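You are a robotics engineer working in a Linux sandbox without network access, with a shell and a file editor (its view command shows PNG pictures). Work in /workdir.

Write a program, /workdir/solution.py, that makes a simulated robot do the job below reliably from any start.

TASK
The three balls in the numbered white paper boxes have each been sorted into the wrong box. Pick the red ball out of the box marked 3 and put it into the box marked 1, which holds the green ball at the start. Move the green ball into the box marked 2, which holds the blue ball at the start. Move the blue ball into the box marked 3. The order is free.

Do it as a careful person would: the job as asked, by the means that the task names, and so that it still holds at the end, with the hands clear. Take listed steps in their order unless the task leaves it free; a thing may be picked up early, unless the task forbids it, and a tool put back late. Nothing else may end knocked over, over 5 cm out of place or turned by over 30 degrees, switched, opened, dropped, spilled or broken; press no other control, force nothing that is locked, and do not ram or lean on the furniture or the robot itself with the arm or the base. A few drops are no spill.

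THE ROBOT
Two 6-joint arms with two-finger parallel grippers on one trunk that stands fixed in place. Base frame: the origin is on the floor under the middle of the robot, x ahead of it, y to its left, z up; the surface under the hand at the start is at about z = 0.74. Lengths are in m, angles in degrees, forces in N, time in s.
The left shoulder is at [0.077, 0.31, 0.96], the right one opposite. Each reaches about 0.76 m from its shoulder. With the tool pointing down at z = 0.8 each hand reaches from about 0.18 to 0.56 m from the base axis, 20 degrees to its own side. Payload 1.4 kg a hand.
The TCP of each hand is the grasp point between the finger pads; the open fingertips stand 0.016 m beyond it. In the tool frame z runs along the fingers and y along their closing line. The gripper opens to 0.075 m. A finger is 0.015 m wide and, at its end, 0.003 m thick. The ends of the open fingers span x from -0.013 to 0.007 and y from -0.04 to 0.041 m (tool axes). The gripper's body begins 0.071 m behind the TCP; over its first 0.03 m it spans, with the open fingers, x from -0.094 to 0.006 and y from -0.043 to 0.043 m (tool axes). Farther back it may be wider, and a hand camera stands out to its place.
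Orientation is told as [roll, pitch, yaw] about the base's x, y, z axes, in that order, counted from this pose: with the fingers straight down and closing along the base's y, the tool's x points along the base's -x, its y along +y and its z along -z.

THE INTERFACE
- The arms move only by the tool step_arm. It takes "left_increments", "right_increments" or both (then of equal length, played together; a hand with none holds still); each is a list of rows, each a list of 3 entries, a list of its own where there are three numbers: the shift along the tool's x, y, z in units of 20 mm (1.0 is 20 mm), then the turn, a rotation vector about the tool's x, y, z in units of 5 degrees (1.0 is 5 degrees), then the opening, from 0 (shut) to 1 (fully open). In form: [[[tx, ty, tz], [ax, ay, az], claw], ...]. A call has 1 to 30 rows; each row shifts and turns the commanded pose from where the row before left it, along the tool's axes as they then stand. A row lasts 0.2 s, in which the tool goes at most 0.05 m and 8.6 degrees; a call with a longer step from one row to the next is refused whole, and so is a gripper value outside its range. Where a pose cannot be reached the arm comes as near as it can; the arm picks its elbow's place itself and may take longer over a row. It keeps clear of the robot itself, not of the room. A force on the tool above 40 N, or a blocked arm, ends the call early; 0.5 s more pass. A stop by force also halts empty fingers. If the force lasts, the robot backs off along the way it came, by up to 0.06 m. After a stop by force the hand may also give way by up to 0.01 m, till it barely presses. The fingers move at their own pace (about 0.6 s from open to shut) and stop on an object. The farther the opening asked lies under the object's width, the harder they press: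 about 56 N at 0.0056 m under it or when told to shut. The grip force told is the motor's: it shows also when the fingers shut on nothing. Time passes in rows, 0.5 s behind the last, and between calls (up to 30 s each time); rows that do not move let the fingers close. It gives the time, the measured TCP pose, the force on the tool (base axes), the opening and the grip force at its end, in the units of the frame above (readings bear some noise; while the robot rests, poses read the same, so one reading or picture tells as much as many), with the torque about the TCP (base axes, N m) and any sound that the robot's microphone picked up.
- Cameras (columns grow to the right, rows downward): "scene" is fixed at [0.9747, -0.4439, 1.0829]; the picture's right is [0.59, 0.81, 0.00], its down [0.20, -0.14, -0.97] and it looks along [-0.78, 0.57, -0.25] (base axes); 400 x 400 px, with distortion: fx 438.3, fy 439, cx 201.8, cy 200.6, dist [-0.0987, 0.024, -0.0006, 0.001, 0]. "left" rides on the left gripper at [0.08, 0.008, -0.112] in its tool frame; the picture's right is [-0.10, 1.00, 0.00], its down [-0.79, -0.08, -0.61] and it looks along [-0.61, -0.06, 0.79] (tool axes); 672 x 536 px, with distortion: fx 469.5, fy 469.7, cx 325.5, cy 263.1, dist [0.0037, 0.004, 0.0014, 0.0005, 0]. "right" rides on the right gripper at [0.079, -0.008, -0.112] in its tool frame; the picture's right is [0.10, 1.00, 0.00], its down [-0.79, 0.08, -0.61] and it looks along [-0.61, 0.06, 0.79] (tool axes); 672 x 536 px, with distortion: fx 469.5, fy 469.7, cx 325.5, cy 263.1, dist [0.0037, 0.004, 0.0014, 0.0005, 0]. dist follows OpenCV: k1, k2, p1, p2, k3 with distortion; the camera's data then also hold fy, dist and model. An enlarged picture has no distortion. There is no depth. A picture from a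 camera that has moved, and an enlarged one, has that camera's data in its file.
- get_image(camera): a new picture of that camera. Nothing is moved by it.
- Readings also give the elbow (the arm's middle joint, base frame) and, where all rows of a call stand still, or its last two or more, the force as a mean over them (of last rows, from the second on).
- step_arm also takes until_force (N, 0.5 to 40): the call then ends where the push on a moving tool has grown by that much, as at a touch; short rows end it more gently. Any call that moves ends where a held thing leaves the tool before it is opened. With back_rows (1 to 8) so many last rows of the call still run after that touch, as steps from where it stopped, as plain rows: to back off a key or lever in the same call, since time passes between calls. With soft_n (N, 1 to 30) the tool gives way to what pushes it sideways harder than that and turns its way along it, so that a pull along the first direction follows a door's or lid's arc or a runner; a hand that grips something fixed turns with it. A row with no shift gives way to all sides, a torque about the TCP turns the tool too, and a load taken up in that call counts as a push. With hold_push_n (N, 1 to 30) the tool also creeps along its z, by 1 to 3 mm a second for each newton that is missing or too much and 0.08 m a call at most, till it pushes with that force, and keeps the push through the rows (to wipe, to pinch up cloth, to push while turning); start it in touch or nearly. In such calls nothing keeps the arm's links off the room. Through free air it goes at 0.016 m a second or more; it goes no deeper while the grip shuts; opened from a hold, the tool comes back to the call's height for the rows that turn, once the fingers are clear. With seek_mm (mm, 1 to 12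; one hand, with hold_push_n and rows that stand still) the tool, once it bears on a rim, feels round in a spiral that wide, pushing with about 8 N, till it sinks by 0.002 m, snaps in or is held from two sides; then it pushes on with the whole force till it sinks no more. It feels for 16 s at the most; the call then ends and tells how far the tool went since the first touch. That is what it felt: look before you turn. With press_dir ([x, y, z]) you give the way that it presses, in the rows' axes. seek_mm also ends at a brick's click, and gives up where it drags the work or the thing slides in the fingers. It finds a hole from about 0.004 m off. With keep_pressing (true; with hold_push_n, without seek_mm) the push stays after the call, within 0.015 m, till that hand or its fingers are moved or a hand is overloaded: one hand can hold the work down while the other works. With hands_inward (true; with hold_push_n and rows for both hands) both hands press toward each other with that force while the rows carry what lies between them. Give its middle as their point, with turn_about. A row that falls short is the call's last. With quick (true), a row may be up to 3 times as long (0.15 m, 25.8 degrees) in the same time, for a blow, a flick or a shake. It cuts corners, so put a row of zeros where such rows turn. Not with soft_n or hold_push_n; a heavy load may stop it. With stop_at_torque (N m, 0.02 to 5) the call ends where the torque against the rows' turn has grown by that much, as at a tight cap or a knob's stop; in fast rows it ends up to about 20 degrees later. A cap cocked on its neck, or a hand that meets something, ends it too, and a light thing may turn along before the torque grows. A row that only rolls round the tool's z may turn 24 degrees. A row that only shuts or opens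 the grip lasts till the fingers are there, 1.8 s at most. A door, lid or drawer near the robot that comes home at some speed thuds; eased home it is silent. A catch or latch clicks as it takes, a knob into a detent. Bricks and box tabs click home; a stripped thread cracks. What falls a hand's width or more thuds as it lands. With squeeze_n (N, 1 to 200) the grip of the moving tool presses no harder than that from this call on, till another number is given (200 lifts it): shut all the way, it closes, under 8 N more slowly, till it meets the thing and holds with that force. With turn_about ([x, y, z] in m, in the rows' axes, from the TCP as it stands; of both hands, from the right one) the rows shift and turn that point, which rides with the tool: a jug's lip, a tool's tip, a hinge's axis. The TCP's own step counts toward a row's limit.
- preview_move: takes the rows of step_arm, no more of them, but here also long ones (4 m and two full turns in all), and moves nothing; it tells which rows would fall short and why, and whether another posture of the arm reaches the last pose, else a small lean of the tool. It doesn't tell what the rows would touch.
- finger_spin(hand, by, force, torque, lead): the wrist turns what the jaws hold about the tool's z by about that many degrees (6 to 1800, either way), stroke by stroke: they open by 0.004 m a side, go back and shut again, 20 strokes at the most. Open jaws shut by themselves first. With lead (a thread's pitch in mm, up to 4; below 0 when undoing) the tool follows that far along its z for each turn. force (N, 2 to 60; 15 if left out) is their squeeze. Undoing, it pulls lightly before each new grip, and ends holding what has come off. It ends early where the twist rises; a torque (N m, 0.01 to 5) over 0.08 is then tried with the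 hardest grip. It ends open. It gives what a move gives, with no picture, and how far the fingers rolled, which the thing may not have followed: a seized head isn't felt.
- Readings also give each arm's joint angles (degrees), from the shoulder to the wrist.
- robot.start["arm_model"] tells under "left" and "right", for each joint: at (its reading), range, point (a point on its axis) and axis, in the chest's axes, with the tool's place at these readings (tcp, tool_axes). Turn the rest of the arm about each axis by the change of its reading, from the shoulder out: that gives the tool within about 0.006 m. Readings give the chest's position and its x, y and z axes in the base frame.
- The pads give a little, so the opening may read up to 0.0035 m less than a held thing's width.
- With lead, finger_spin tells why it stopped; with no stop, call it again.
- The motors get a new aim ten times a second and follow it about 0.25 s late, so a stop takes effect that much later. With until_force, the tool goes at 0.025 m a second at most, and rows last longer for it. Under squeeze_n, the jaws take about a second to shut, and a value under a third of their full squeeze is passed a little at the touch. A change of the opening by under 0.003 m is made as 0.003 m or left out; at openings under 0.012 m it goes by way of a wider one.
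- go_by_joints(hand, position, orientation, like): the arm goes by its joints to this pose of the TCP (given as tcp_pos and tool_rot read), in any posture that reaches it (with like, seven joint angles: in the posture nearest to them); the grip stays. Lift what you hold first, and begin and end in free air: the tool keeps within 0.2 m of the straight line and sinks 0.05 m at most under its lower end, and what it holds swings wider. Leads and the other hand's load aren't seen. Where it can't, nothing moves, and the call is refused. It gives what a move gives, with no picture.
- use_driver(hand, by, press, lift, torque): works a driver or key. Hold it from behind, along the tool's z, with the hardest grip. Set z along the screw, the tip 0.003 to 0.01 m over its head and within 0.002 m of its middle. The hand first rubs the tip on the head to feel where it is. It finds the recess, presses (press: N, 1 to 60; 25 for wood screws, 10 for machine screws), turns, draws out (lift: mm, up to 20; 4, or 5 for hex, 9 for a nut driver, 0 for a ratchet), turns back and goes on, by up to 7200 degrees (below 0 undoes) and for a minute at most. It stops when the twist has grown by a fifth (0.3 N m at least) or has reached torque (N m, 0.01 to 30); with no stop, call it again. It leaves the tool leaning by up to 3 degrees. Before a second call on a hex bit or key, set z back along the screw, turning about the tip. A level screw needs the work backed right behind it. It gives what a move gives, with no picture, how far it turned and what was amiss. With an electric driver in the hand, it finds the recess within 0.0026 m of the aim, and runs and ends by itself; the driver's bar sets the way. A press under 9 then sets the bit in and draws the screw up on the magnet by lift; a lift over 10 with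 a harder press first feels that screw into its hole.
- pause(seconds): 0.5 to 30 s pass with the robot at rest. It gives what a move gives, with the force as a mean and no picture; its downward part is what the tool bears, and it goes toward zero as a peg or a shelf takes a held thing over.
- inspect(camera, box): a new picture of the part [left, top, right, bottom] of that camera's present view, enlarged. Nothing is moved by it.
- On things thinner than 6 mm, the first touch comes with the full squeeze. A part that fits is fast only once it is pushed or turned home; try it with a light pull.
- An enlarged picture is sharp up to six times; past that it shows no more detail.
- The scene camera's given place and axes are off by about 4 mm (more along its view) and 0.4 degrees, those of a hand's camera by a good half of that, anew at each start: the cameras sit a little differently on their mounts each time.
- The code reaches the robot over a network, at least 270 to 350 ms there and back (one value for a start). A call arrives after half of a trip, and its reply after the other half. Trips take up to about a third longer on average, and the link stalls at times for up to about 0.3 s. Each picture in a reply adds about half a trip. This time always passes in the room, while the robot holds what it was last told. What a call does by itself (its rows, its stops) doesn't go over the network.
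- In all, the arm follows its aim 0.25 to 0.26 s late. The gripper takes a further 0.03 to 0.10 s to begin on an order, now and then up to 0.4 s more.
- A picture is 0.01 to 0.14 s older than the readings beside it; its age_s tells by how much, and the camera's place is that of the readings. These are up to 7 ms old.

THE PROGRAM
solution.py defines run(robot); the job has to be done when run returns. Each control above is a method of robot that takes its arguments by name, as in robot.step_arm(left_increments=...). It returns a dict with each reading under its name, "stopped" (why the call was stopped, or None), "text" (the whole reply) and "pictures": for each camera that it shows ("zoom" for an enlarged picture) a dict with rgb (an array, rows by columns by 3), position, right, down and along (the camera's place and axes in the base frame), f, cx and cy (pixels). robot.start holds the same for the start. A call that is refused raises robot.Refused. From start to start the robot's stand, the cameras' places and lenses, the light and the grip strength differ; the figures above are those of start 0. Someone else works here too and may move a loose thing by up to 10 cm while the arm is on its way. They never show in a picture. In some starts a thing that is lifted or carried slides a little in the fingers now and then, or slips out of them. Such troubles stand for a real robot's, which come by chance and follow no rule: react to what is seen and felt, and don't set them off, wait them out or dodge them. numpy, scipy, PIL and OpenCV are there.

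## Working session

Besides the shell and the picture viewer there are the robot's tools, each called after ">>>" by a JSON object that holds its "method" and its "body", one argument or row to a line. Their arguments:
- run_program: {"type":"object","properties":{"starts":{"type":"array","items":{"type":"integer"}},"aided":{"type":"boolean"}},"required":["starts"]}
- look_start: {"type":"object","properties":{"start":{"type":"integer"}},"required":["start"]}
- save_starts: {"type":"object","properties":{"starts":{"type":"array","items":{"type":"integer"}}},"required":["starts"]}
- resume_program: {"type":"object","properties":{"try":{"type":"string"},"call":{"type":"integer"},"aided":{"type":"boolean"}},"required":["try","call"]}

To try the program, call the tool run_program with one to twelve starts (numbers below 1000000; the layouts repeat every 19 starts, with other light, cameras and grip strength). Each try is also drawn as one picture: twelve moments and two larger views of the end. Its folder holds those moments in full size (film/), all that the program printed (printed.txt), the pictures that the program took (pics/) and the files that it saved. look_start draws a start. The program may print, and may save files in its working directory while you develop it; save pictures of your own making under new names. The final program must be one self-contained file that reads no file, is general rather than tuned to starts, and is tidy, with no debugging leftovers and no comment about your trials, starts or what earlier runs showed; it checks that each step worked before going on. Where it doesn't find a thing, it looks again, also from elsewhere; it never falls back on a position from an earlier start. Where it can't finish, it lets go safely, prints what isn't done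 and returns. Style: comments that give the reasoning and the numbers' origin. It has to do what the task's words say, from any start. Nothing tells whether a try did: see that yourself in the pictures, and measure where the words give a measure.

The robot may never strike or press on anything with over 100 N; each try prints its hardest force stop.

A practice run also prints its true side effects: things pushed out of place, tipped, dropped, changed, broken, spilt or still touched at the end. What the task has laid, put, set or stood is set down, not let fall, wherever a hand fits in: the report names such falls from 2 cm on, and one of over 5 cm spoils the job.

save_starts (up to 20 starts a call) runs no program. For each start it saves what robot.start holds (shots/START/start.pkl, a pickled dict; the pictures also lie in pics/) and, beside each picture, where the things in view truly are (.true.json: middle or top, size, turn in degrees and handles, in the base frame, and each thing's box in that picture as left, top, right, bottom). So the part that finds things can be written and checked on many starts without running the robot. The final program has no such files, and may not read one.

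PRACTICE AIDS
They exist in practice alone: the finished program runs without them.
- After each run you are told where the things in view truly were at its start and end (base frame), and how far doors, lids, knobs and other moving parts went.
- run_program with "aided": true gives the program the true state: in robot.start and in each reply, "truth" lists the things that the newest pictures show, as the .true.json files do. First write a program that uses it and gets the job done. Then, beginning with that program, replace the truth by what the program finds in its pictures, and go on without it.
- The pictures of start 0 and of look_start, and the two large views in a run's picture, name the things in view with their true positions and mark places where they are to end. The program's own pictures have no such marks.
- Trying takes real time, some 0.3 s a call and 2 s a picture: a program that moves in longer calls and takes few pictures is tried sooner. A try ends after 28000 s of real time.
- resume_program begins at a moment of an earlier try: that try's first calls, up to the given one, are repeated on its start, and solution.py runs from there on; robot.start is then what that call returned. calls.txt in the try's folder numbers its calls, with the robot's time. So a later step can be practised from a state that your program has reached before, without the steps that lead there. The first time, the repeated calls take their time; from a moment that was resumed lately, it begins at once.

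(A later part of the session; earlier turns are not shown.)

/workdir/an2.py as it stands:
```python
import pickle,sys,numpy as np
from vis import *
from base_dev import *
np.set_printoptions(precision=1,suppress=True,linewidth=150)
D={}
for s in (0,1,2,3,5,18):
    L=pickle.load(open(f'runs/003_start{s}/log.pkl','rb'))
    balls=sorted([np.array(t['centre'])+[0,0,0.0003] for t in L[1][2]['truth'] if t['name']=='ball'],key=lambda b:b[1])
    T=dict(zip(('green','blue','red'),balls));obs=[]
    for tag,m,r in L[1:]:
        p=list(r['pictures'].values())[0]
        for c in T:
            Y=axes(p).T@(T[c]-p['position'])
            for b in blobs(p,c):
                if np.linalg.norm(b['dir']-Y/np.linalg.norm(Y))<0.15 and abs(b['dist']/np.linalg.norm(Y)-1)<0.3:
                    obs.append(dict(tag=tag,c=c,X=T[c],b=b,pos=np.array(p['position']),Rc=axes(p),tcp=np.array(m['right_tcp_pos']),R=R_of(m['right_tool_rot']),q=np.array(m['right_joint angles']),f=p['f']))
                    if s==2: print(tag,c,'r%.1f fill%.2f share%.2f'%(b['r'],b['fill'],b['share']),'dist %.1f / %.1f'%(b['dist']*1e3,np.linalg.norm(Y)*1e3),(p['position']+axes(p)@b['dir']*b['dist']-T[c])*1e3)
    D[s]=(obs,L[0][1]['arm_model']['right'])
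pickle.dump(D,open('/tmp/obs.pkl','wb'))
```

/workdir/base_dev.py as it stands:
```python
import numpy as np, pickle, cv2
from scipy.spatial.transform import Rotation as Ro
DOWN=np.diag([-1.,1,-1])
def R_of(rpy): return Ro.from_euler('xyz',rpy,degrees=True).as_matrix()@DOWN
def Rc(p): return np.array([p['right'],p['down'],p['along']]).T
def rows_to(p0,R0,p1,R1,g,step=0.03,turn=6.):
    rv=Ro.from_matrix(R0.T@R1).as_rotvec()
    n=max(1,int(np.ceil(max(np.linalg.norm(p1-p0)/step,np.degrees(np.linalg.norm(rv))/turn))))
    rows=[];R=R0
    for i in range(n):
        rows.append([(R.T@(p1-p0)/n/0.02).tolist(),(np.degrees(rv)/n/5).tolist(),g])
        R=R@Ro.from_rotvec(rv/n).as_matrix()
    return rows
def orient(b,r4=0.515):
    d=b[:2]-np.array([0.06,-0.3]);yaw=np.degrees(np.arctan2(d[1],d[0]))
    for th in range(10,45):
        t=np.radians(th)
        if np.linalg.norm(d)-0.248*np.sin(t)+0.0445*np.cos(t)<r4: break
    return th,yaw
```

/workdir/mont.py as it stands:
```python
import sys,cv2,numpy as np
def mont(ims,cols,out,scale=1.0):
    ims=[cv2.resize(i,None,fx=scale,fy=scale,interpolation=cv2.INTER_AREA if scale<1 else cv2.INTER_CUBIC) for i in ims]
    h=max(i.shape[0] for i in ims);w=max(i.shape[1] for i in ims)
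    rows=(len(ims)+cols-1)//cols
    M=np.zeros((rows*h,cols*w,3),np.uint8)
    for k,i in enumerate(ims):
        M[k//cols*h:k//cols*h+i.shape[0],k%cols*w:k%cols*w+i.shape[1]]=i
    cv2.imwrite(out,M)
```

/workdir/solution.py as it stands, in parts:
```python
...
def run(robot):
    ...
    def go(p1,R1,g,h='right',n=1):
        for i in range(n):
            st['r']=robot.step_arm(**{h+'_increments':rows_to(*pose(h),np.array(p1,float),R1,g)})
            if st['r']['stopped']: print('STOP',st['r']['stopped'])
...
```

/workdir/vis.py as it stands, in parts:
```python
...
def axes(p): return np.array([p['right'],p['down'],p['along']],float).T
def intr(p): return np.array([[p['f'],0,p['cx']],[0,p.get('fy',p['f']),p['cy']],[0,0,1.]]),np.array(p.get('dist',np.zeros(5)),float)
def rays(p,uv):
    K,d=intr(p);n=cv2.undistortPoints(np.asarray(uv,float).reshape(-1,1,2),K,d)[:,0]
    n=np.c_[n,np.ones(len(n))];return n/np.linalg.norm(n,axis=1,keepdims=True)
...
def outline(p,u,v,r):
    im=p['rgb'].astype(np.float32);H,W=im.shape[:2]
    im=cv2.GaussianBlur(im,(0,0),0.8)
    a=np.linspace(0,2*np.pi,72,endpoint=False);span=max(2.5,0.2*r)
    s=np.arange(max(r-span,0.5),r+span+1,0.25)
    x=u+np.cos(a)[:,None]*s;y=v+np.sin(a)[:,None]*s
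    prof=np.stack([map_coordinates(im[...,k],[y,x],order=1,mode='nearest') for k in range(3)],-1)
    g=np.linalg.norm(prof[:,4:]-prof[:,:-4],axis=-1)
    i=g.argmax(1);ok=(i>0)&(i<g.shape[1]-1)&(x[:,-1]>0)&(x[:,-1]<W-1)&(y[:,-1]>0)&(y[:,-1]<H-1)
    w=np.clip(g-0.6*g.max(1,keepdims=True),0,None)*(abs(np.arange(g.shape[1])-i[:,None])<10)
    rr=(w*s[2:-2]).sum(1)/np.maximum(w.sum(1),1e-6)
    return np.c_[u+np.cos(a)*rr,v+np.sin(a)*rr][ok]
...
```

```bash
cd /workdir; sed -i "s/im=p\['rgb'\].astype(np.float32);H,W=im.shape\[:2\]/im=(p['rgb'].astype(np.float32)\/255)**2.2;H,W=im.shape[:2]/" vis.py; python3 an2.py | tail -12; cat > an3.py <<'E'
import pickle,numpy as np
from scipy.optimize import least_squares
from scipy.spatial.transform import Rotation as Ro
np.set_printoptions(precision=1,suppress=True,linewidth=170)
D=pickle.load(open('/tmp/obs.pkl','rb'))
def fk(M,q):
    R=np.eye(3);t=np.zeros(3);ax=[];pt=[]
    for j in range(7):
        a=np.array(M['axis'][j]);p=np.array(M['point'][j])+[0,0,0.96]
        if j==2: continue
        ax.append(R@a);pt.append(R@p+t)
        Q=Ro.from_rotvec(a*np.radians(q[j]-M['at'][j])).as_matrix()
        t=t+R@(p-Q@p);R=R@Q
    return np.array(ax),np.array(pt)
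for s,(obs,M) in D.items():
    obs=[o for o in obs if o['b']['share']>0.7 and o['b']['fill']>0.8]
    for o in obs: o['ax'],o['pt']=fk(M,o['q'])
    def res(x,model):
        out=[]
        for o in obs:
            z=o['tag'].endswith('z')
            r=1/(1/o['b']['dist']+x[1]/o['f']/0.0075)*(1+x[0])
            X=o['pos']+o['Rc']@o['b']['dir']*r
            if model=='tool': X=o['tcp']+o['R']@(Ro.from_rotvec(x[2:5]).apply(o['R'].T@(X-o['tcp']))+x[5:8])
            elif model=='base': X=o['tcp']+Ro.from_rotvec(x[2:5]).apply(X-o['tcp'])+x[5:8]
            elif model=='both': X=o['tcp']+o['R']@(Ro.from_rotvec(x[2:5]).apply(o['R'].T@(X-o['tcp']))+x[5:8])+x[8:11]
            else:
                X=X+o['R']@x[8:11]
                for j in range(5,-1,-1): X=o['pt'][j]+Ro.from_rotvec(o['ax'][j]*x[2+j]).apply(X-o['pt'][j])
                if model=='joint+': X=X+x[11:14]
            e=o['Rc'].T@(X-o['X']);d=o['b']['dir'];al=e@d
            out.append((e-al*d*(0 if z else 0.8))*1e3)
        return np.array(out)
    for model,n in (('tool',8),('base',8),('both',11),('joint',11),('joint+',14)):
        f=least_squares(lambda x:np.r_[res(x,model).ravel(),x[2:]*10],np.zeros(n),loss='soft_l1')
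        x=f.x;k=3 if model in('tool','base','both') else 6
        print(s,model,'rms %.2f'%np.sqrt((res(x,model)**2).sum(1).mean()),'scale %.3f bias %.2f'%(x[0],x[1]),np.degrees(x[2:2+k]),x[2+k:]*1e3)
E
python3 an3.py
```

```text
h0.16z blue r38.1 fill0.92 share0.92 dist 312.3 / 319.3 [-14.8 -25.2  -7.4]
h0.10 green r14.6 fill0.75 share0.85 dist 326.3 / 318.0 [ -2.7 -18.5 -13.7]
h0.10 blue r16.5 fill0.92 share1.00 dist 242.3 / 243.5 [ -4.8 -19.9  -7.2]
h0.10z blue r50.4 fill0.93 share0.97 dist 236.9 / 243.6 [ -7.  -21.1  -2.5]
h0.06 blue r21.1 fill0.91 share0.97 dist 190.6 / 193.5 [ -0.9 -17.1  -2.6]
h0.06z blue r63.7 fill0.93 share0.97 dist 187.3 / 193.5 [ -2.2 -17.7   0.3]
h0.16 red r13.2 fill0.83 share0.99 dist 312.7 / 311.4 [ -9.2 -24.7 -16.1]
h0.16z red r41.2 fill0.88 share0.96 dist 307.3 / 311.3 [-11.6 -26.1 -11.6]
h0.10 red r16.5 fill0.89 share0.99 dist 237.7 / 236.5 [ -2.  -18.2 -10.4]
h0.10z red r51.4 fill0.90 share0.97 dist 233.1 / 236.3 [ -4.3 -19.4  -6.7]
h0.06 red r20.0 fill0.92 share0.97 dist 185.4 / 183.3 [  4.7 -13.   -5.8]
h0.06z red r61.6 fill0.93 share0.94 dist 182.8 / 183.3 [  3.3 -13.8  -3.8]
0 tool rms 3.50 scale -0.011 bias 0.02 [-3.4 -0.4  0.9] [-5.6  3.6 -0.5]
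0 base rms 2.59 scale -0.012 bias -0.06 [ 3.4 -1.4 -1.4] [-3.4  6.1  1. ]
0 both rms 2.96 scale -0.015 bias -0.07 [-3.6 -1.3  1.1] [-2.  -8.2 -3.3 -3.6 11.6 -2.4]
0 joint rms 2.03 scale -0.003 bias 0.01 [-0.2  0.4 -0.5 -1.7 -1.7  1.4] [ 5.7  2.9 -5.1]
0 joint+ rms 1.23 scale 0.005 bias 0.07 [-0.4  0.1  0.3 -3.1 -2.   1. ] [ -0.1  -2.1  -9.5 -10.7  -0.5  -4.1]
1 tool rms 4.51 scale 0.003 bias -0.03 [1.4 0.  7.1] [ 9.6 -2.1  2.9]
1 base rms 6.01 scale -0.018 bias -0.01 [-1.8 -0.2 -7.5] [-3.3 -0.2 -9.1]
1 both rms 3.76 scale 0.005 bias 0.10 [1.7 1.1 6.9] [ 8.1 11.5 -6.6 10.4 -9.4 -9.3]
1 joint rms 2.61 scale 0.020 bias 0.21 [0.2 0.4 1.3 0.  1.4 6.5] [-2.4 -4.8 -6. ]
1 joint+ rms 1.44 scale 0.009 bias 0.18 [0.6 0.2 1.7 0.6 1.4 6.7] [ 2.6 -1.8 -3.  13.8 -0.8  3.9]
2 tool rms 8.11 scale -0.063 bias -0.15 [-2.5 -5.2  0.6] [-10.2   7.4  10.8]
2 base rms 7.09 scale -0.020 bias -0.09 [ 3.7 -5.5 -1.4] [-2.9 13.9 -1.5]
2 both rms 7.66 scale -0.063 bias -0.28 [-2.  -6.4  1.5] [ 6.5 -4.1 17.9  4.4 18.2 10.6]
2 joint rms 4.66 scale -0.019 bias -0.11 [ 1.4  1.1 -0.7 -5.5  0.6  3.1] [16.4 -1.4 -8.7]
2 joint+ rms 1.51 scale 0.008 bias 0.11 [ 0.4  0.3  0.5 -7.9 -0.2  1.9] [ -2.7 -10.8 -23.6 -29.1   2.5 -19.1]
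3 tool rms 2.08 scale 0.004 bias 0.13 [ 0.6 -2.  -2.7] [-5.  -0.7  2. ]
3 base rms 1.53 scale 0.008 bias 0.16 [-1.3 -2.2  2.3] [4.6 5.1 0.2]
3 both rms 1.51 scale 0.002 bias 0.13 [ 1.3 -1.8 -2.6] [-0.   2.7 -0.2  6.2  1.6 -1.4]
3 joint rms 1.41 scale 0.016 bias 0.24 [ 0.5  0.1  0.9 -1.8  1.3 -2.1] [-4.9  1.  -5.1]
3 joint+ rms 1.21 scale 0.013 bias 0.24 [ 0.5 -0.3  1.8 -2.4  1.3 -2. ] [ -6.4  -4.4 -17.9  -0.5   6.  -12.7]
5 tool rms 1.47 scale 0.009 bias 0.09 [-0.2 -1.   0.3] [ 5.3  0.4 -2.6]
5 base rms 1.97 scale -0.013 bias 0.01 [ 0.6 -1.4 -0.3] [-3.5 -0.6 -3.3]
5 both rms 1.08 scale 0.006 bias 0.10 [ 0.  -0.6  0.4] [ 5.9  4.1 -5.7  4.3 -1.3 -3.3]
5 joint rms 1.45 scale 0.015 bias 0.17 [ 0.1  0.2  1.  -1.4  0.2  0.4] [ 2.8  0.8 -8.8]
5 joint+ rms 1.23 scale 0.013 bias 0.15 [ 0.1  0.4 -1.3  0.9  0.2  0.4] [ 6.   8.  -5.9  5.9 -6.  -3.9]
18 tool rms 4.40 scale 0.005 bias 0.13 [-3.6 -1.2  0.4] [-8.7  5.4 -4.1]
18 base rms 4.13 scale -0.014 bias -0.03 [ 3.4 -2.8 -1.5] [-3.4 11.   1.8]
18 both rms 3.73 scale -0.017 bias -0.06 [-3.3 -2.9  1.1] [ 3.  -4.   5.3  0.3 13.8  8. ]
18 joint rms 2.62 scale -0.006 bias 0.06 [ 0.   0.6  0.5 -3.2 -1.8  1.3] [  0.5   2.6 -10. ]
18 joint+ rms 1.04 scale 0.004 bias 0.12 [-0.5  0.1  0.4 -4.3 -1.9  0.8] [ -3.   -1.7 -14.9 -14.6   0.2  -9.1]
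```

```bash
cd /workdir; cat >> vis.py <<'E'
def project(p,Y):
    K,d=intr(p);Y=np.asarray(Y,float);z=np.maximum(Y[...,2],1e-3);x,y=Y[...,0]/z,Y[...,1]/z;r2=np.minimum(x*x+y*y,2.)
    k=1+d[0]*r2+d[1]*r2*r2
    return np.stack([(x*k+2*d[2]*x*y+d[3]*(r2+2*x*x))*K[0,0]+K[0,2],(y*k+d[2]*(r2+2*y*y)+2*d[3]*x*y)*K[1,1]+K[1,2]],-1)
def fingertip(p,guess):
    S=4;half=24
    patch=cv2.getRectSubPix(p['rgb'].max(2).astype(np.float32),(2*half+1,2*half+1),tuple(map(float,guess)))
    patch=cv2.resize(cv2.GaussianBlur(patch,(0,0),0.6),None,fx=S,fy=S,interpolation=cv2.INTER_CUBIC)
    dark,bright=np.percentile(patch,[2,50])
    if bright<1.8*dark+25: return None
    n,lab,st,_=cv2.connectedComponentsWithStats((patch<(dark+bright)/2).astype(np.uint8))
    if n<2: return None
    k=1+st[1:,4].argmax();m=lab==k
    if not m[-1].any() or m[0].any(): return None
    top=np.flatnonzero(m.any(1))[0]
    if top+8*S>=len(m): return None
    w=[m[top+j*S].sum()/S for j in (3,8)]
    if not(4<w[0]<11 and 7<w[1]<15): return None
    u=np.nonzero(m[top+2*S:top+6*S])[1].mean()
    return guess+(np.array([u,top-0.5])+0.5)/S-0.5-half,w
E
cat > an4.py <<'E'
import pickle,sys,numpy as np
from vis import *
from base_dev import *
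np.set_printoptions(precision=1,suppress=True,linewidth=170)
for s in (0,1,2,3,5,18):
    L=pickle.load(open(f'runs/003_start{s}/log.pkl','rb'));A=[];b=[];txt=''
    for tag,m,r in L:
        if 'right' not in r['pictures']: continue
        p=r['pictures']['right'];R=R_of(m['right_tool_rot']);t=np.array(m['right_tcp_pos']);w=m['right_gripper_width']
        if w<0.01: continue
        for sg in(-1,1):
            X=t+R@[0.007,sg*(w/2+0.0012),0.016];Y=axes(p).T@(X-p['position']);g=project(p,Y)
            f=fingertip(p,g)
            if f is None: txt+=' -';continue
            txt+=' %s%d:%.1f,%.1f'%('LR'[sg>0],w*1e3,*(f[0]-g))
            d=rays(p,f[0])[0];P=np.eye(3)-np.outer(d,d);A.append(P);b.append(-P@Y)
    print(s,txt)
    A=np.vstack(A);b=np.concatenate(b);x=np.linalg.lstsq(A,b,rcond=None)[0];print('   shift(cam axes) mm',x*1e3,'rms',(A@x-b).std()*1e3)
E
python3 an4.py; python3 -c "
from mont import *
import pickle
ims=[]
for s in (0,2,3,5,18):
  L=pickle.load(open(f'runs/003_start{s}/log.pkl','rb'))
  for k in (1,3,11,15):
    i=L[k][2]['pictures']['right']['rgb'].astype(np.float32);g=i.min(2)
    g=cv2.GaussianBlur(g,(0,0),1)
    ims.append(cv2.applyColorMap(np.clip(g*1.3,0,255).astype(np.uint8),cv2.COLORMAP_TURBO))
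mont(ims,5,'/tmp/a.png',0.45)"
```

```text
0  - - - - L30:-3.7,1.0 - L30:-3.7,1.0 R30:-0.8,1.5 L30:-4.0,-0.2 R30:-1.2,0.5 L30:-4.1,0.5 - L30:-3.8,0.8 - L30:-4.2,0.8 R30:-1.4,1.2 - R30:-0.7,0.5 - - L30:-4.7,0.5 R30:-2.1,1.2
   shift(cam axes) mm [-0.8  0.8 -3.8] rms 0.10466678711345168
1  - - - - L30:-3.2,7.0 R30:1.4,7.0 L30:-4.7,7.0 - L30:-3.5,6.2 - L30:-2.8,7.8 R30:1.1,7.0 L30:-1.9,7.0 R30:21.7,-6.5 - - L30:-3.2,3.2 R30:1.8,4.0 L30:-3.2,8.0 R30:1.3,9.0 L30:-6.8,8.5 R30:-2.5,9.2
   shift(cam axes) mm [  0.1   3.4 -11.6] rms 1.1048305935991538
2  - - - - L29:2.5,6.0 - L29:1.9,7.5 - L29:2.1,7.2 - - - L29:1.8,6.2 - L29:2.7,7.0 R29:8.1,8.0 L29:1.5,6.2 R29:6.9,7.2 L29:0.6,5.8 - L29:1.4,4.2 R29:7.0,5.2
   shift(cam axes) mm [ 1.3  3.  -7.5] rms 0.20821769396837034
3  - - - - L30:-2.1,-5.2 - L30:-2.0,-5.0 R30:4.2,-4.0 L30:-1.1,-5.8 R30:5.1,-4.8 L30:-1.6,-6.5 - L30:-2.1,-6.5 R30:4.2,-5.2 L30:-0.8,-5.0 R30:5.3,-4.2 L30:-1.3,-6.5 R30:5.2,-5.8 L30:-0.9,-4.0 R30:5.3,-3.2 L30:-1.5,-6.0 R30:4.7,-5.2
   shift(cam axes) mm [ 0.4 -0.3 -8.5] rms 0.16901263511991851
5  - - - - L30:-6.6,5.5 - L30:-6.5,5.8 R30:-5.8,6.0 L30:-5.9,6.0 R30:-4.9,6.0 L30:-5.4,5.5 R30:-4.1,5.5 L30:-6.0,4.2 R30:-4.9,4.5 L30:-4.9,4.5 - L30:-7.1,9.2 R30:-6.3,9.2 L30:-7.2,6.0 R30:-6.0,6.2 L30:-6.0,6.2 R30:-5.0,6.5
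   shift(cam axes) mm [-1.8  2.  -1.2] rms 0.2727869410471618
18  - - - - L30:-4.9,-3.0 - L30:-5.1,-2.5 R30:-1.8,-2.2 L30:-5.5,-4.8 R30:-2.1,-3.5 L30:-2.1,-4.8 R30:1.2,-4.5 L30:-4.5,-4.2 - L30:-4.1,-4.0 R30:-1.3,-3.5 L30:16.1,-12.5 - L30:-5.2,-3.5 - L30:-5.3,-4.0 R30:-2.3,-3.8
   shift(cam axes) mm [-0.5 -0.8 -3.4] rms 1.0247225161062041
```

View /tmp/a.png

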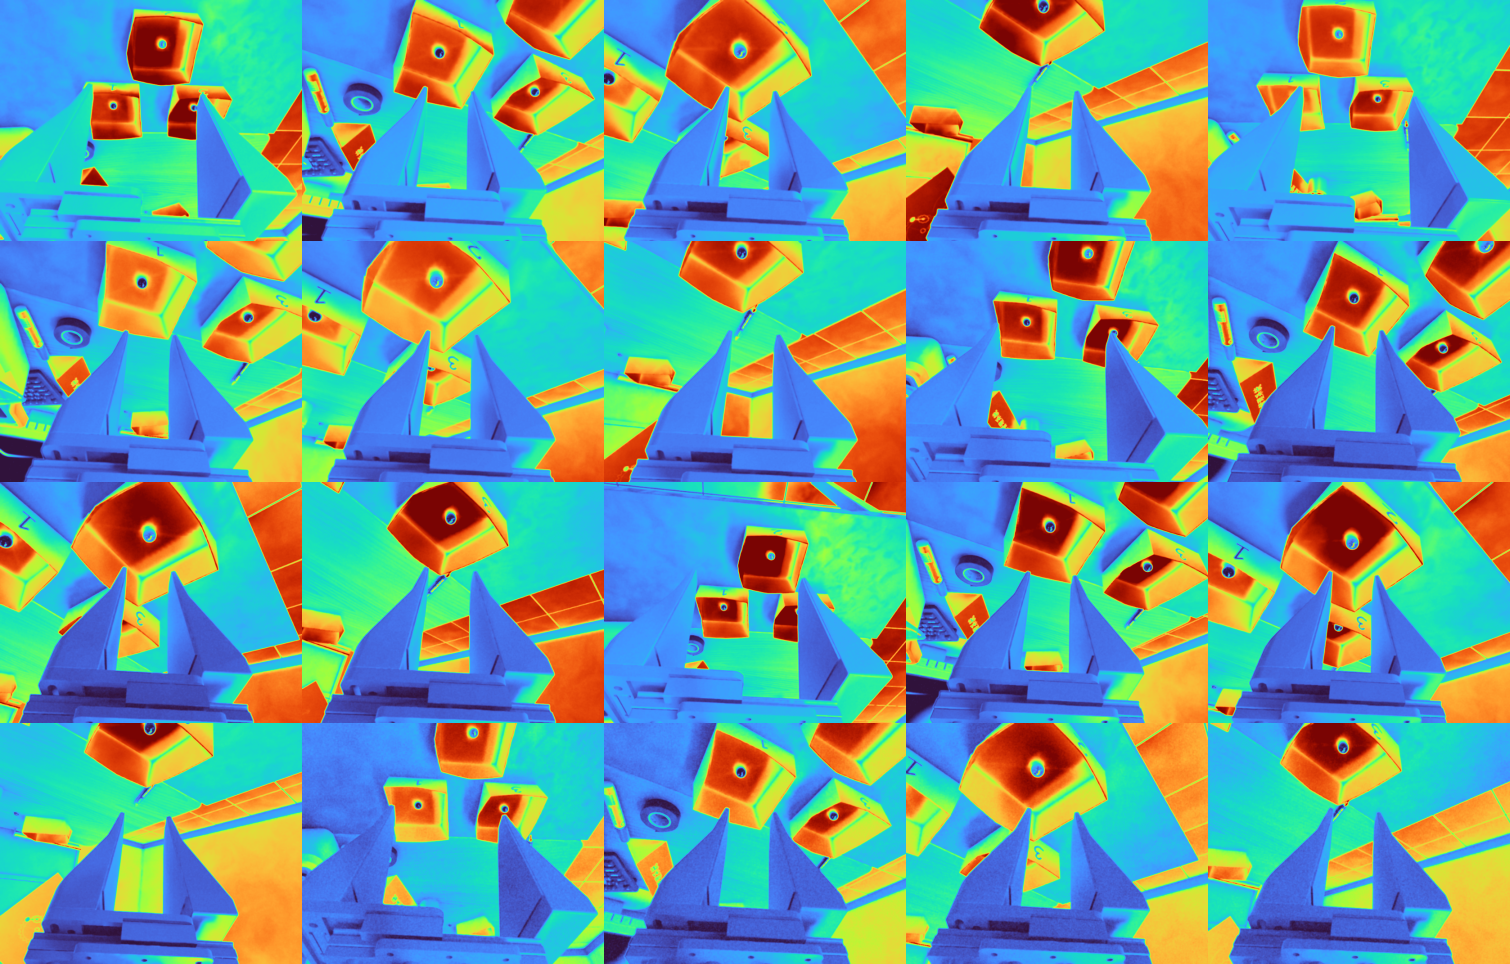

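```bash
cd /workdir; cat > core.py <<'E'
"""Sort three balls into their numbered paper boxes.

The hand's readings are off by degrees, so everything is aimed through the hand's own
camera: the balls serve as marks to calibrate the arm, the fingertips to calibrate the
camera's mount. The job runs as a loop of look, pick, carry, set down and check, so a
box that was moved or a ball that slipped is only a new state to go on from.
Lengths are in m; angles in radians unless a name or comment says degrees.
"""
import cv2
import numpy as np
from scipy.ndimage import map_coordinates
from scipy.optimize import least_squares
from scipy.spatial.transform import Rotation

# From the task: the box that each ball starts in, and the one it belongs in.
START_BOX = {"green": 1, "blue": 2, "red": 3}
GOAL_BOX = {"green": 2, "blue": 3, "red": 1}

# Sizes of the things. The table's height only fixes the frame: each hand's height over it
# is calibrated from the balls.
TABLE = 0.74
FLOOR = TABLE + 0.002           # inside a box
RIM = TABLE + 0.048             # highest point of a box's wall
BOX_HALF = 0.056                # half side; the paper walls bulge by some 0.004 around it
BALL_R = 0.0075
BALL_Z = FLOOR + BALL_R

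# The finger in the tool frame, from the data sheet and its outline in the cameras: a wedge
# with a straight edge on the camera's side. Rows: z, x of the slanting edge, thickness.
FINGER_EDGE = 0.007
FINGER = np.array([[0.016, -0.006, 0.003], [0.008, -0.013, 0.005], [-0.006, -0.024, 0.009],
                   [-0.028, -0.042, 0.020], [-0.039, -0.054, 0.025], [-0.051, -0.094, 0.027],
                   [-0.100, -0.094, 0.027]])
FULL_OPENING = 0.075
PICK_OPENING = 0.028            # 0.0065 of play on either side of a ball
RELEASE_OPENING = 0.022
SQUEEZE = 20                    # N; ample for a ball of a few grams
HOVER = 0.060                   # over the grasp: the tips then clear a rim by 0.014

UP = np.array([0.0, 0.0, 1.0])
DOWN = np.diag([-1.0, 1.0, -1.0])       # tool axes at roll = pitch = yaw = 0


class Setback(Exception):
    """A step did not work; the job goes on from a fresh look."""


# ---------------------------------------------------------------- geometry

def unit(v):
    return v / np.linalg.norm(v, axis=-1, keepdims=True)


def dot(a, b):
    return (a * b).sum(-1)


def turn(rot, v):
    """Apply matrices to vectors; both may be stacks."""
    return (rot @ v[..., None])[..., 0]


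def tool_axes(degrees):
    """Tool axes for [roll, pitch, yaw] as the robot tells them."""
    return Rotation.from_euler("xyz", degrees, degrees=True).as_matrix() @ DOWN


def angle_between(a, b):
    return np.arccos(np.clip(((a * b).sum((-1, -2)) - 1) / 2, -1, 1))


def grasp_point(rot):
    """Where in the tool frame a ball's middle lies when it and the fingertips share a floor.

    A leaning finger stands on its corner, so the ball is taken nearer to the straight edge:
    that leaves 0.005 or more of pad all round the contact for leans up to 40 degrees.
    """
    sin, cos = -rot[..., 2, 0], -rot[..., 2, 2]
    tip_z, tip_x = FINGER[0, :2]
    lowest = np.maximum(FINGER_EDGE * sin, tip_x * sin) + tip_z * cos
    x = FINGER_EDGE - 0.0095 + 0.007 * np.clip(sin, 0, 0.6)
    return np.stack([x, 0 * x, (lowest - BALL_R - x * sin) / cos], -1)


def finger_outline(opening, levels):
    """The four corners of both fingers' cross-sections at these z: (2, levels, 4, 3)."""
    far, thick = (np.interp(-levels, -FINGER[:, 0], FINGER[:, k]) for k in (1, 2))
    near = np.full_like(far, FINGER_EDGE)
    return np.array([np.stack([np.stack([x, side * (opening / 2 + t), levels], -1)
                               for x in (near, far) for t in (0 * thick, thick)], 1)
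                     for side in (-1, 1)])


class Box:
    def __init__(self, centre, yaw):
        self.centre, self.yaw = np.array(centre), yaw

    def depth(self, points):
        """How far inside the walls the points are, seen from above; outside is negative."""
        c, s = np.cos(self.yaw), np.sin(self.yaw)
        over = abs((points[..., :2] - self.centre) @ np.array([[c, -s], [s, c]])) - BOX_HALF
        return -np.linalg.norm(np.maximum(over, 0), axis=-1) - np.minimum(over.max(-1), 0)

    def spot(self):
        """Where a ball in the middle of the box would be."""
        return np.append(self.centre, BALL_Z)


# ---------------------------------------------------------------- pictures

def camera_axes(pic):
    return np.array([pic["right"], pic["down"], pic["along"]], float).T


def lens(pic):
    matrix = np.array([[pic["f"], 0, pic["cx"]], [0, pic.get("fy", pic["f"]), pic["cy"]], [0, 0, 1.0]])
    return matrix, np.array(pic.get("dist", np.zeros(5)), float)


def pixel_rays(pic, pixels):
    flat = cv2.undistortPoints(np.asarray(pixels, float).reshape(-1, 1, 2), *lens(pic))[:, 0]
    return unit(np.c_[flat, np.ones(len(flat))])


def to_pixels(pic, points):
    """Pixels of points given in the camera's frame (OpenCV's lens model)."""
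    matrix, (k1, k2, p1, p2, _) = lens(pic)
    x, y = (points[..., k] / np.maximum(points[..., 2], 1e-3) for k in (0, 1))
    r2 = np.minimum(x * x + y * y, 2.0)
    radial = 1 + k1 * r2 + k2 * r2 * r2
    u = x * radial + 2 * p1 * x * y + p2 * (r2 + 2 * x * x)
    v = y * radial + 2 * p2 * x * y + p1 * (r2 + 2 * y * y)
    return np.stack([u * matrix[0, 0] + matrix[0, 2], v * matrix[1, 1] + matrix[1, 2]], -1)


def colour_mask(rgb, colour):
    """Pixels in which the ball's channel clearly leads the other two."""
    smooth = cv2.GaussianBlur(rgb.astype(np.float32), (0, 0), 0.8)
    k = "rgb".index(colour[0])
    own = smooth[..., k]
    a, b = (smooth[..., j] for j in range(3) if j != k)
    lead = (own - np.maximum(a, b)) / (own + 12)        # the 12 keeps dark grain out
    # Wood and orange plastic lead in red as well, but less, and with more green than blue.
    mask = (lead > 0.45) & (a - b < 0.15 * own) if colour == "red" else lead > 0.3
    return cv2.morphologyEx(mask.astype(np.uint8), cv2.MORPH_CLOSE, np.ones((3, 3), np.uint8))


SPOKES = 72


def blob_edge(light, u, v, radius):
    """The steepest step along spokes that cross a blob's rim, to a fraction of a pixel."""
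    height, width = light.shape[:2]
    angle = np.linspace(0, 2 * np.pi, SPOKES, endpoint=False)
    span = max(2.5, 0.2 * radius)
    steps = np.arange(max(radius - span, 0.5), radius + span + 1, 0.25)
    x, y = u + np.outer(np.cos(angle), steps), v + np.outer(np.sin(angle), steps)
    profile = np.stack([map_coordinates(light[..., k], [y, x], order=1, mode="nearest")
                        for k in range(3)], -1)
    slope = np.linalg.norm(profile[:, 4:] - profile[:, :-4], axis=-1)
    peak = slope.argmax(1)
    weight = np.clip(slope - 0.6 * slope.max(1, keepdims=True), 0, None)
    weight *= abs(np.arange(slope.shape[1]) - peak[:, None]) < 10
    reach = weight @ steps[2:-2] / np.maximum(weight.sum(1), 1e-9)
    good = ((peak > 0) & (peak < slope.shape[1] - 1)
            & (x[:, -1] > 0) & (x[:, -1] < width - 1) & (y[:, -1] > 0) & (y[:, -1] < height - 1))
    return np.c_[u + np.cos(angle) * reach, v + np.sin(angle) * reach][good]


def fit_cone(rays, tolerance):
    """Axis and half angle of the cone that most rays lie on, and how many do (RANSAC)."""
    rng = np.random.default_rng(0)
    triples = rays[rng.random((100, len(rays))).argsort(1)[:, :3]]
    axes = unit(np.cross(triples[:, 1] - triples[:, 0], triples[:, 2] - triples[:, 0]) + 1e-15)
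    halves = np.arccos(np.clip(dot(axes, triples[:, 0]), -1, 1))
    on_cone = abs(np.arccos(np.clip(axes @ rays.T, -1, 1)) - halves[:, None]) < tolerance
    keep = on_cone[on_cone.sum(1).argmax()]
    for _ in range(3):
        normal = np.linalg.lstsq(rays[keep], np.ones(keep.sum()), rcond=None)[0]
        axis, half = unit(normal), np.arccos(min(1.0, 1 / np.linalg.norm(normal)))
        keep = abs(np.arccos(np.clip(rays @ axis, -1, 1)) - half) < tolerance
        if keep.sum() < 6:
            break
    return axis, half, keep.sum()


def round_blobs(pic, colour):
    """Ball-like blobs as (ray, distance, its uncertainty), in the camera's frame.

    A sphere's outline is a cone of rays; with the radius known, its angle gives the distance.
    """
    # Blur is even in linear light, so that is where the edge keeps its place.
    light = cv2.GaussianBlur((pic["rgb"].astype(np.float32) / 255) ** 2.2, (0, 0), 0.8)
    found = []
    for contour in cv2.findContours(colour_mask(pic["rgb"], colour), cv2.RETR_EXTERNAL,
                                    cv2.CHAIN_APPROX_NONE)[0]:
        (u, v), radius = cv2.minEnclosingCircle(contour)
        if radius < 2.5 or cv2.contourArea(cv2.convexHull(contour)) < 0.55 * np.pi * radius ** 2:
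            continue
        edge = blob_edge(light, u, v, radius)
        if len(edge) < SPOKES / 2:
            continue
        ray, half, count = fit_cone(pixel_rays(pic, edge), max(0.5, 0.015 * radius) / pic["f"])
        if count < SPOKES / 2 or not 0.7 < half * pic["f"] / radius < 1.4:
            continue
        # The glossy rim mirrors its surroundings: the edge shows 0.15 px and 0.7 % too far in.
        distance = BALL_R / np.sin(1.007 * half + 0.15 / pic["f"]) * 1.014
        found.append((ray, distance, distance * (0.004 + 0.25 / radius) * (SPOKES / count) ** 3))
    return found


def find_fingertip(pic, guess):
    """The apex of a dark finger within 24 px of the guess, if it stands on a light ground."""
    half, fine = 24, 4
    patch = cv2.getRectSubPix(pic["rgb"].max(2).astype(np.float32), (2 * half + 1,) * 2,
                              tuple(map(float, guess)))
    patch = cv2.resize(cv2.GaussianBlur(patch, (0, 0), 0.6), None, fx=fine, fy=fine,
                       interpolation=cv2.INTER_CUBIC)
    dark, ground = np.percentile(patch, [2, 50])
    if ground < 1.8 * dark + 25:
        return None
    _, labels, stats, _ = cv2.connectedComponentsWithStats((patch < (dark + ground) / 2).astype(np.uint8))
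    finger = labels == 1 + stats[1:, cv2.CC_STAT_AREA].argmax()
    top = np.flatnonzero(finger.any(1))[0]
    if top == 0 or top + 8 * fine >= len(finger) or not finger[-1].any():
        return None
    # A tip 0.003 thick is some 9 px wide from the camera and widens downward.
    narrow, wide = (finger[top + k * fine].sum() / fine for k in (3, 8))
    if not (4 < narrow < 13 and 7 < wide < 18):
        return None
    column = np.nonzero(finger[top + 2 * fine:top + 6 * fine])[1].mean()
    return guess + np.array([column + 0.5, top]) / fine - 0.5 - half


class View:
    """A hand camera's picture, kept with the tool's reading so that it follows the calibration."""

    def __init__(self, hand, pic):
        self.hand, self.pic, self.opening = hand, pic, hand.opening
        self.read_rot = camera_axes(pic) @ hand.camera_rot.T
        self.read_pos = np.array(pic["position"]) - self.read_rot @ hand.told_mount

    def camera(self):
        pos, rot = self.hand.corrected(self.read_pos, self.read_rot)
        return pos + rot @ self.hand.mount, rot @ self.hand.camera_rot

    def pixels(self, points):
        origin, axes = self.camera()
        return to_pixels(self.pic, (points - origin) @ axes)

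    def tool_pixels(self, points):
        return to_pixels(self.pic, (points - self.hand.mount) @ self.hand.camera_rot)

    def unhidden(self):
        """Mask of the picture without the gripper."""
        mask = np.ones(self.pic["rgb"].shape[:2], np.uint8)
        for finger in self.tool_pixels(finger_outline(self.opening, FINGER[:-1, 0])):
            for pair in zip(finger, finger[1:]):
                cv2.fillConvexPoly(mask, cv2.convexHull(np.vstack(pair).astype(np.int32)), 0)
        body = self.tool_pixels(np.array([FINGER_EDGE, 0, FINGER[-2, 0]]))
        mask[int(body[1]):] = 0
        return cv2.erode(mask, np.ones((15, 15), np.uint8))


class Sighting:
    """One ball in one view."""

    def __init__(self, view, ray, distance, spread):
        self.view, self.ray, self.distance, self.spread = view, ray, distance, spread

    def by_size(self):
        origin, axes = self.view.camera()
        return origin + self.distance * axes @ self.ray

    def on_floor(self):
        origin, axes = self.view.camera()
        ray = axes @ self.ray
        return origin + ray * (BALL_Z - origin[2]) / min(ray[2], -0.05)

    def place(self):
        """A close, enlarged view measures the distance better than the calibrated floor does."""
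        return self.by_size() if self.spread < 0.0025 else self.on_floor()


def find_boxes(view, middle):
    """Boxes within 0.3 of a point, as (Box, share of it that is in view).

    A floor point belongs to a box only if the picture is white over it at every height of the
    wall. That map of footprints is matched with a square at all turns.
    """
    cell, cells = 0.002, 150
    rgb = cv2.GaussianBlur(view.pic["rgb"].astype(np.float32), (0, 0), 1.0)
    white = 2 * rgb.min(2) - rgb.max(2)                 # bright, less the colourfulness
    seen = view.unhidden()
    # Walls in shade have about half the brightness of a lit box floor, the mat a quarter.
    white = np.clip((white / max(np.percentile(white[seen > 0], 98), 60) - 0.3) / 0.25, 0, 1)
    ticks = np.arange(-cells, cells + 1) * cell
    grid = np.stack(np.meshgrid(middle[0] + ticks, middle[1] + ticks, indexing="ij"), -1)
    foot, known = np.ones(grid.shape[:2], np.float32), np.ones(grid.shape[:2], bool)
    for z in (TABLE + 0.002, TABLE + 0.022, TABLE + 0.042):
        at = view.pixels(np.dstack([grid, np.full(grid.shape[:2], z)])).astype(np.float32)
        visible = cv2.remap(seen, at, None, cv2.INTER_NEAREST) > 0
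        foot = np.where(visible, np.minimum(foot, cv2.remap(white, at, None, cv2.INTER_LINEAR)), foot)
        known &= visible
    # One dark sample rules a point out; white with a hidden sample tells nothing.
    vote = np.where(known, 2 * foot - 1, np.minimum(2 * foot - 1, 0)).astype(np.float32)
    known = (known | (vote < -0.5)).astype(np.float32)

    band = 0.008
    size = int((BOX_HALF * 1.42 + band) / cell) + 1
    patch = grid[cells - size:cells + size + 1, cells - size:cells + size + 1] - middle[:2]
    yaws = np.radians(np.arange(-45, 45, 3))
    kernels = []
    for yaw in yaws:
        depth = Box((0, 0), yaw).depth(patch)
        edge = np.where(abs(depth) < band, np.sin(np.pi * depth / band), 0)
        inside = depth > band
        kernels.append((0.75 * edge / abs(edge).sum() + 0.25 * inside / inside.sum()).astype(np.float32))
    scores = np.array([cv2.filter2D(vote, -1, k, borderType=cv2.BORDER_CONSTANT) for k in kernels])
    best, found = scores.max(0), []
    for _ in range(len(GOAL_BOX)):
        i, j = np.unravel_index(best.argmax(), best.shape)
        k = scores[:, i, j].argmax()
        share = cv2.filter2D(known, -1, abs(kernels[k]), borderType=cv2.BORDER_CONSTANT)[i, j]
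        if share > 0.5 and best[i, j] > 0.45 * share:
            found.append((Box(grid[i, j], yaws[k]), share, best[i, j]))
        best[np.linalg.norm(grid - grid[i, j], axis=-1) < 1.9 * BOX_HALF] = -1
    return found


# ---------------------------------------------------------------- an arm

class Hand:
    """One arm: its true pose from its readings, its reach and its moves."""

    def __init__(self, robot, side):
        self.robot, self.side = robot, side
        self.note(robot.start)
        self.grip = self.opening                        # the opening last asked for
        self.home = self.read_pos, self.read_rot

        model = robot.start["arm_model"][side]
        chest, chest_axes = np.array(robot.start["chest position"]), np.array(robot.start["chest axes"])
        points = chest + np.array(model["point"]) @ chest_axes
        axes = np.array(model["axis"]) @ chest_axes
        base, shoulder, _, elbow, wrist, side_joint, roll_joint = points
        # The last two axes meet in one point, a short link beyond the first wrist joint.
        cross = roll_joint + axes[6] * dot(side_joint - roll_joint, axes[6])
        self.base = np.append(base[:2], shoulder[2])
        self.shoulder_out = np.linalg.norm(shoulder - self.base)
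        self.links = [np.linalg.norm(a - b) for a, b in ((shoulder, elbow), (elbow, wrist), (wrist, cross))]
        self.cross = (cross - chest - np.array(model["tcp"]) @ chest_axes) @ self.read_rot

        pic = robot.start["pictures"][side]
        self.camera_rot = self.read_rot.T @ camera_axes(pic)
        self.told_mount = (np.array(pic["position"]) - self.read_pos) @ self.read_rot
        self.mount = self.told_mount
        self.tip_rays = []
        self.errors = np.zeros(8)                       # joints 2 to 6, then a shift
        self.tracks = {colour: [] for colour in GOAL_BOX}

    def note(self, reply):
        self.read_pos = np.array(reply[self.side + "_tcp_pos"])
        self.read_rot = tool_axes(reply[self.side + "_tool_rot"])
        self.opening = reply[self.side + "_gripper_width"]

    # -- kinematics

    def skeleton(self, pos, rot):
        """Points and axes of joints 2 to 6 for tool poses, with the elbow up."""
        upper, fore, short = self.links
        cross, along = pos + rot @ self.cross, rot[..., 2]
        out = unit((cross - self.base) * [1, 1, 0])
        normal = np.cross(UP, out)
        last = unit(along - normal * dot(along, normal)[..., None])
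        shoulder, wrist = self.base + self.shoulder_out * out, cross - short * last
        span = np.linalg.norm(wrist - shoulder, axis=-1, keepdims=True)
        line = (wrist - shoulder) / span
        foot = (upper ** 2 - fore ** 2 + span ** 2) / (2 * span)
        elbow = shoulder + foot * line + np.sqrt(np.maximum(upper ** 2 - foot ** 2, 0)) * np.cross(line, normal)
        return [shoulder, elbow, wrist, cross, cross], [normal, normal, normal, np.cross(normal, last), along]

    def correction(self, pos, rot, errors):
        """The turn and shift that take a read pose to the true one, if joints are off by errors."""
        total, shift = np.eye(3), errors[5:]
        for point, axis, angle in zip(*self.skeleton(pos, rot), errors):
            step = Rotation.from_rotvec(axis * angle).as_matrix()
            total, shift = total @ step, shift + turn(total, point - turn(step, point))
        return total, shift

    def corrected(self, pos, rot, errors=None):
        total, shift = self.correction(pos, rot, self.errors if errors is None else errors)
        return turn(total, pos) + shift, total @ rot

    def reading_for(self, pos, rot):
        """What the arm reads when the tool truly has this pose."""
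        read = pos, rot
        for _ in range(3):
            total, shift = self.correction(*read, self.errors)
            back = np.swapaxes(total, -1, -2)
            read = turn(back, pos - shift), back @ rot
        return read

    def pose(self):
        return self.corrected(self.read_pos, self.read_rot)

    def reaches(self, pos, rot):
        """Whether poses are in reach, with room left for corrections."""
        pos, rot = self.reading_for(pos, rot)
        (shoulder, elbow, wrist, cross, _), axes = self.skeleton(pos, rot)
        span = np.linalg.norm(wrist - shoulder, axis=-1)
        # The first wrist joint goes to 88 degrees, counted from a forearm kinked by 14; the
        # roll goes to 118, counted from the camera facing the shoulder.
        bend = dot(unit(wrist - elbow), unit(cross - wrist))
        roll = dot(rot[..., 1], axes[0])
        return ((span < sum(self.links[:2]) - 0.012) & (span > 0.17) & (cross[..., 0] > 0.2)
                & (bend > np.cos(np.radians(98))) & (roll > np.cos(np.radians(108))))

    # -- calibration

    def calibrate_mount(self, view):
        """Shift the camera in the tool frame till the fingertips are where it sees them."""
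        for side in (-1, 1):
            tip = np.array([FINGER_EDGE, side * (view.opening / 2 + 0.0017), FINGER[0, 0]])
            pixel = find_fingertip(view.pic, view.tool_pixels(tip))
            if pixel is not None:
                self.tip_rays.append((tip, self.camera_rot @ pixel_rays(view.pic, pixel)[0]))
        if not self.tip_rays:
            return
        tips, rays = map(np.array, zip(*self.tip_rays))

        def misses(mount):
            # A tip is found to 0.0003; the data sheet puts the mount within 0.0025.
            return np.r_[np.cross(tips - mount, rays).ravel() / 0.0003, (mount - self.told_mount) / 0.0025]
        self.mount = least_squares(misses, self.mount, loss="soft_l1", x_scale=0.001).x

    def calibrate_joints(self):
        """Find the joint errors with which all balls lie on the floor and stay where they are.

        Sightings are only compared with the next one of the same ball, so a ball that has moved
        costs a single outlier, which the robust loss sets aside.
        """
        seen = [s for track in self.tracks.values() for s in track]
        if not seen:
            return
        follows = np.array([k > 0 for track in self.tracks.values() for k in range(len(track))])[1:]
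        read = np.array([s.view.read_pos for s in seen]), np.array([s.view.read_rot for s in seen])
        rays = np.array([self.camera_rot @ s.ray for s in seen])
        distance, spread = np.array([(s.distance, s.spread) for s in seen]).T
        slack = 0.001 + 0.004 * distance                # play that the model leaves out

        def misses(errors):
            pos, rot = self.corrected(*read, errors)
            origin, ray = pos + rot @ self.mount, turn(rot, rays)
            length = (BALL_Z - origin[:, 2]) / np.minimum(ray[:, 2], -0.05)
            place = (origin + ray * length[:, None])[:, :2]
            drift = np.diff(place, axis=0) / np.hypot(slack[1:], slack[:-1])[:, None]
            return np.r_[(length - distance) / np.hypot(spread, slack), drift[follows].ravel(),
                         errors[:5] / np.radians([1.5, 1.5, 5, 5, 5]),
                         (self.corrected(*self.home, errors)[0] - self.home[0]) / 0.02]
        for loss in ("soft_l1", "cauchy"):
            self.errors = least_squares(misses, self.errors, loss=loss, f_scale=1.5, x_scale=0.01).x

    # -- motion

    def play(self, rows, **options):
        for first in range(0, len(rows), 30):
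            reply = self.robot.step_arm(**{self.side + "_increments": rows[first:first + 30]}, **options)
            self.note(reply)
            if reply["stopped"]:
                raise Setback(f"the {self.side} arm stopped: {reply['stopped']}")

    def move(self, pos, rot, step=0.03):
        """Go straight to a true pose, by at most step and 6 degrees a row.

        The rows cover the gap from the present reading, so the command keeps whatever lead the
        soft joints need, and a repeat takes up what is left.
        """
        read_pos, read_rot = self.reading_for(pos, rot)
        way, twist = read_pos - self.read_pos, Rotation.from_matrix(self.read_rot.T @ read_rot).as_rotvec()
        count = int(max(np.linalg.norm(way) / step, np.linalg.norm(twist) / np.radians(6))) + 1
        rows = []
        for k in range(count):
            axes = self.read_rot @ Rotation.from_rotvec(twist * k / count).as_matrix()
            rows.append([(way @ axes / count / 0.02).tolist(), (np.degrees(twist) / count / 5).tolist(),
                         float(np.clip(self.grip / FULL_OPENING, 0, 1))])
        self.play(rows)

    def settle(self, pos, rot, tolerance, tries=6, step=0.03):
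        """Repeat a move till joint friction is overcome; returns the distance left."""
        for _ in range(tries):
            self.move(pos, rot, step)
            miss = np.linalg.norm(self.pose()[0] - pos)
            if miss < tolerance:
                break
        return miss

    def set_grip(self, opening):
        self.grip = opening
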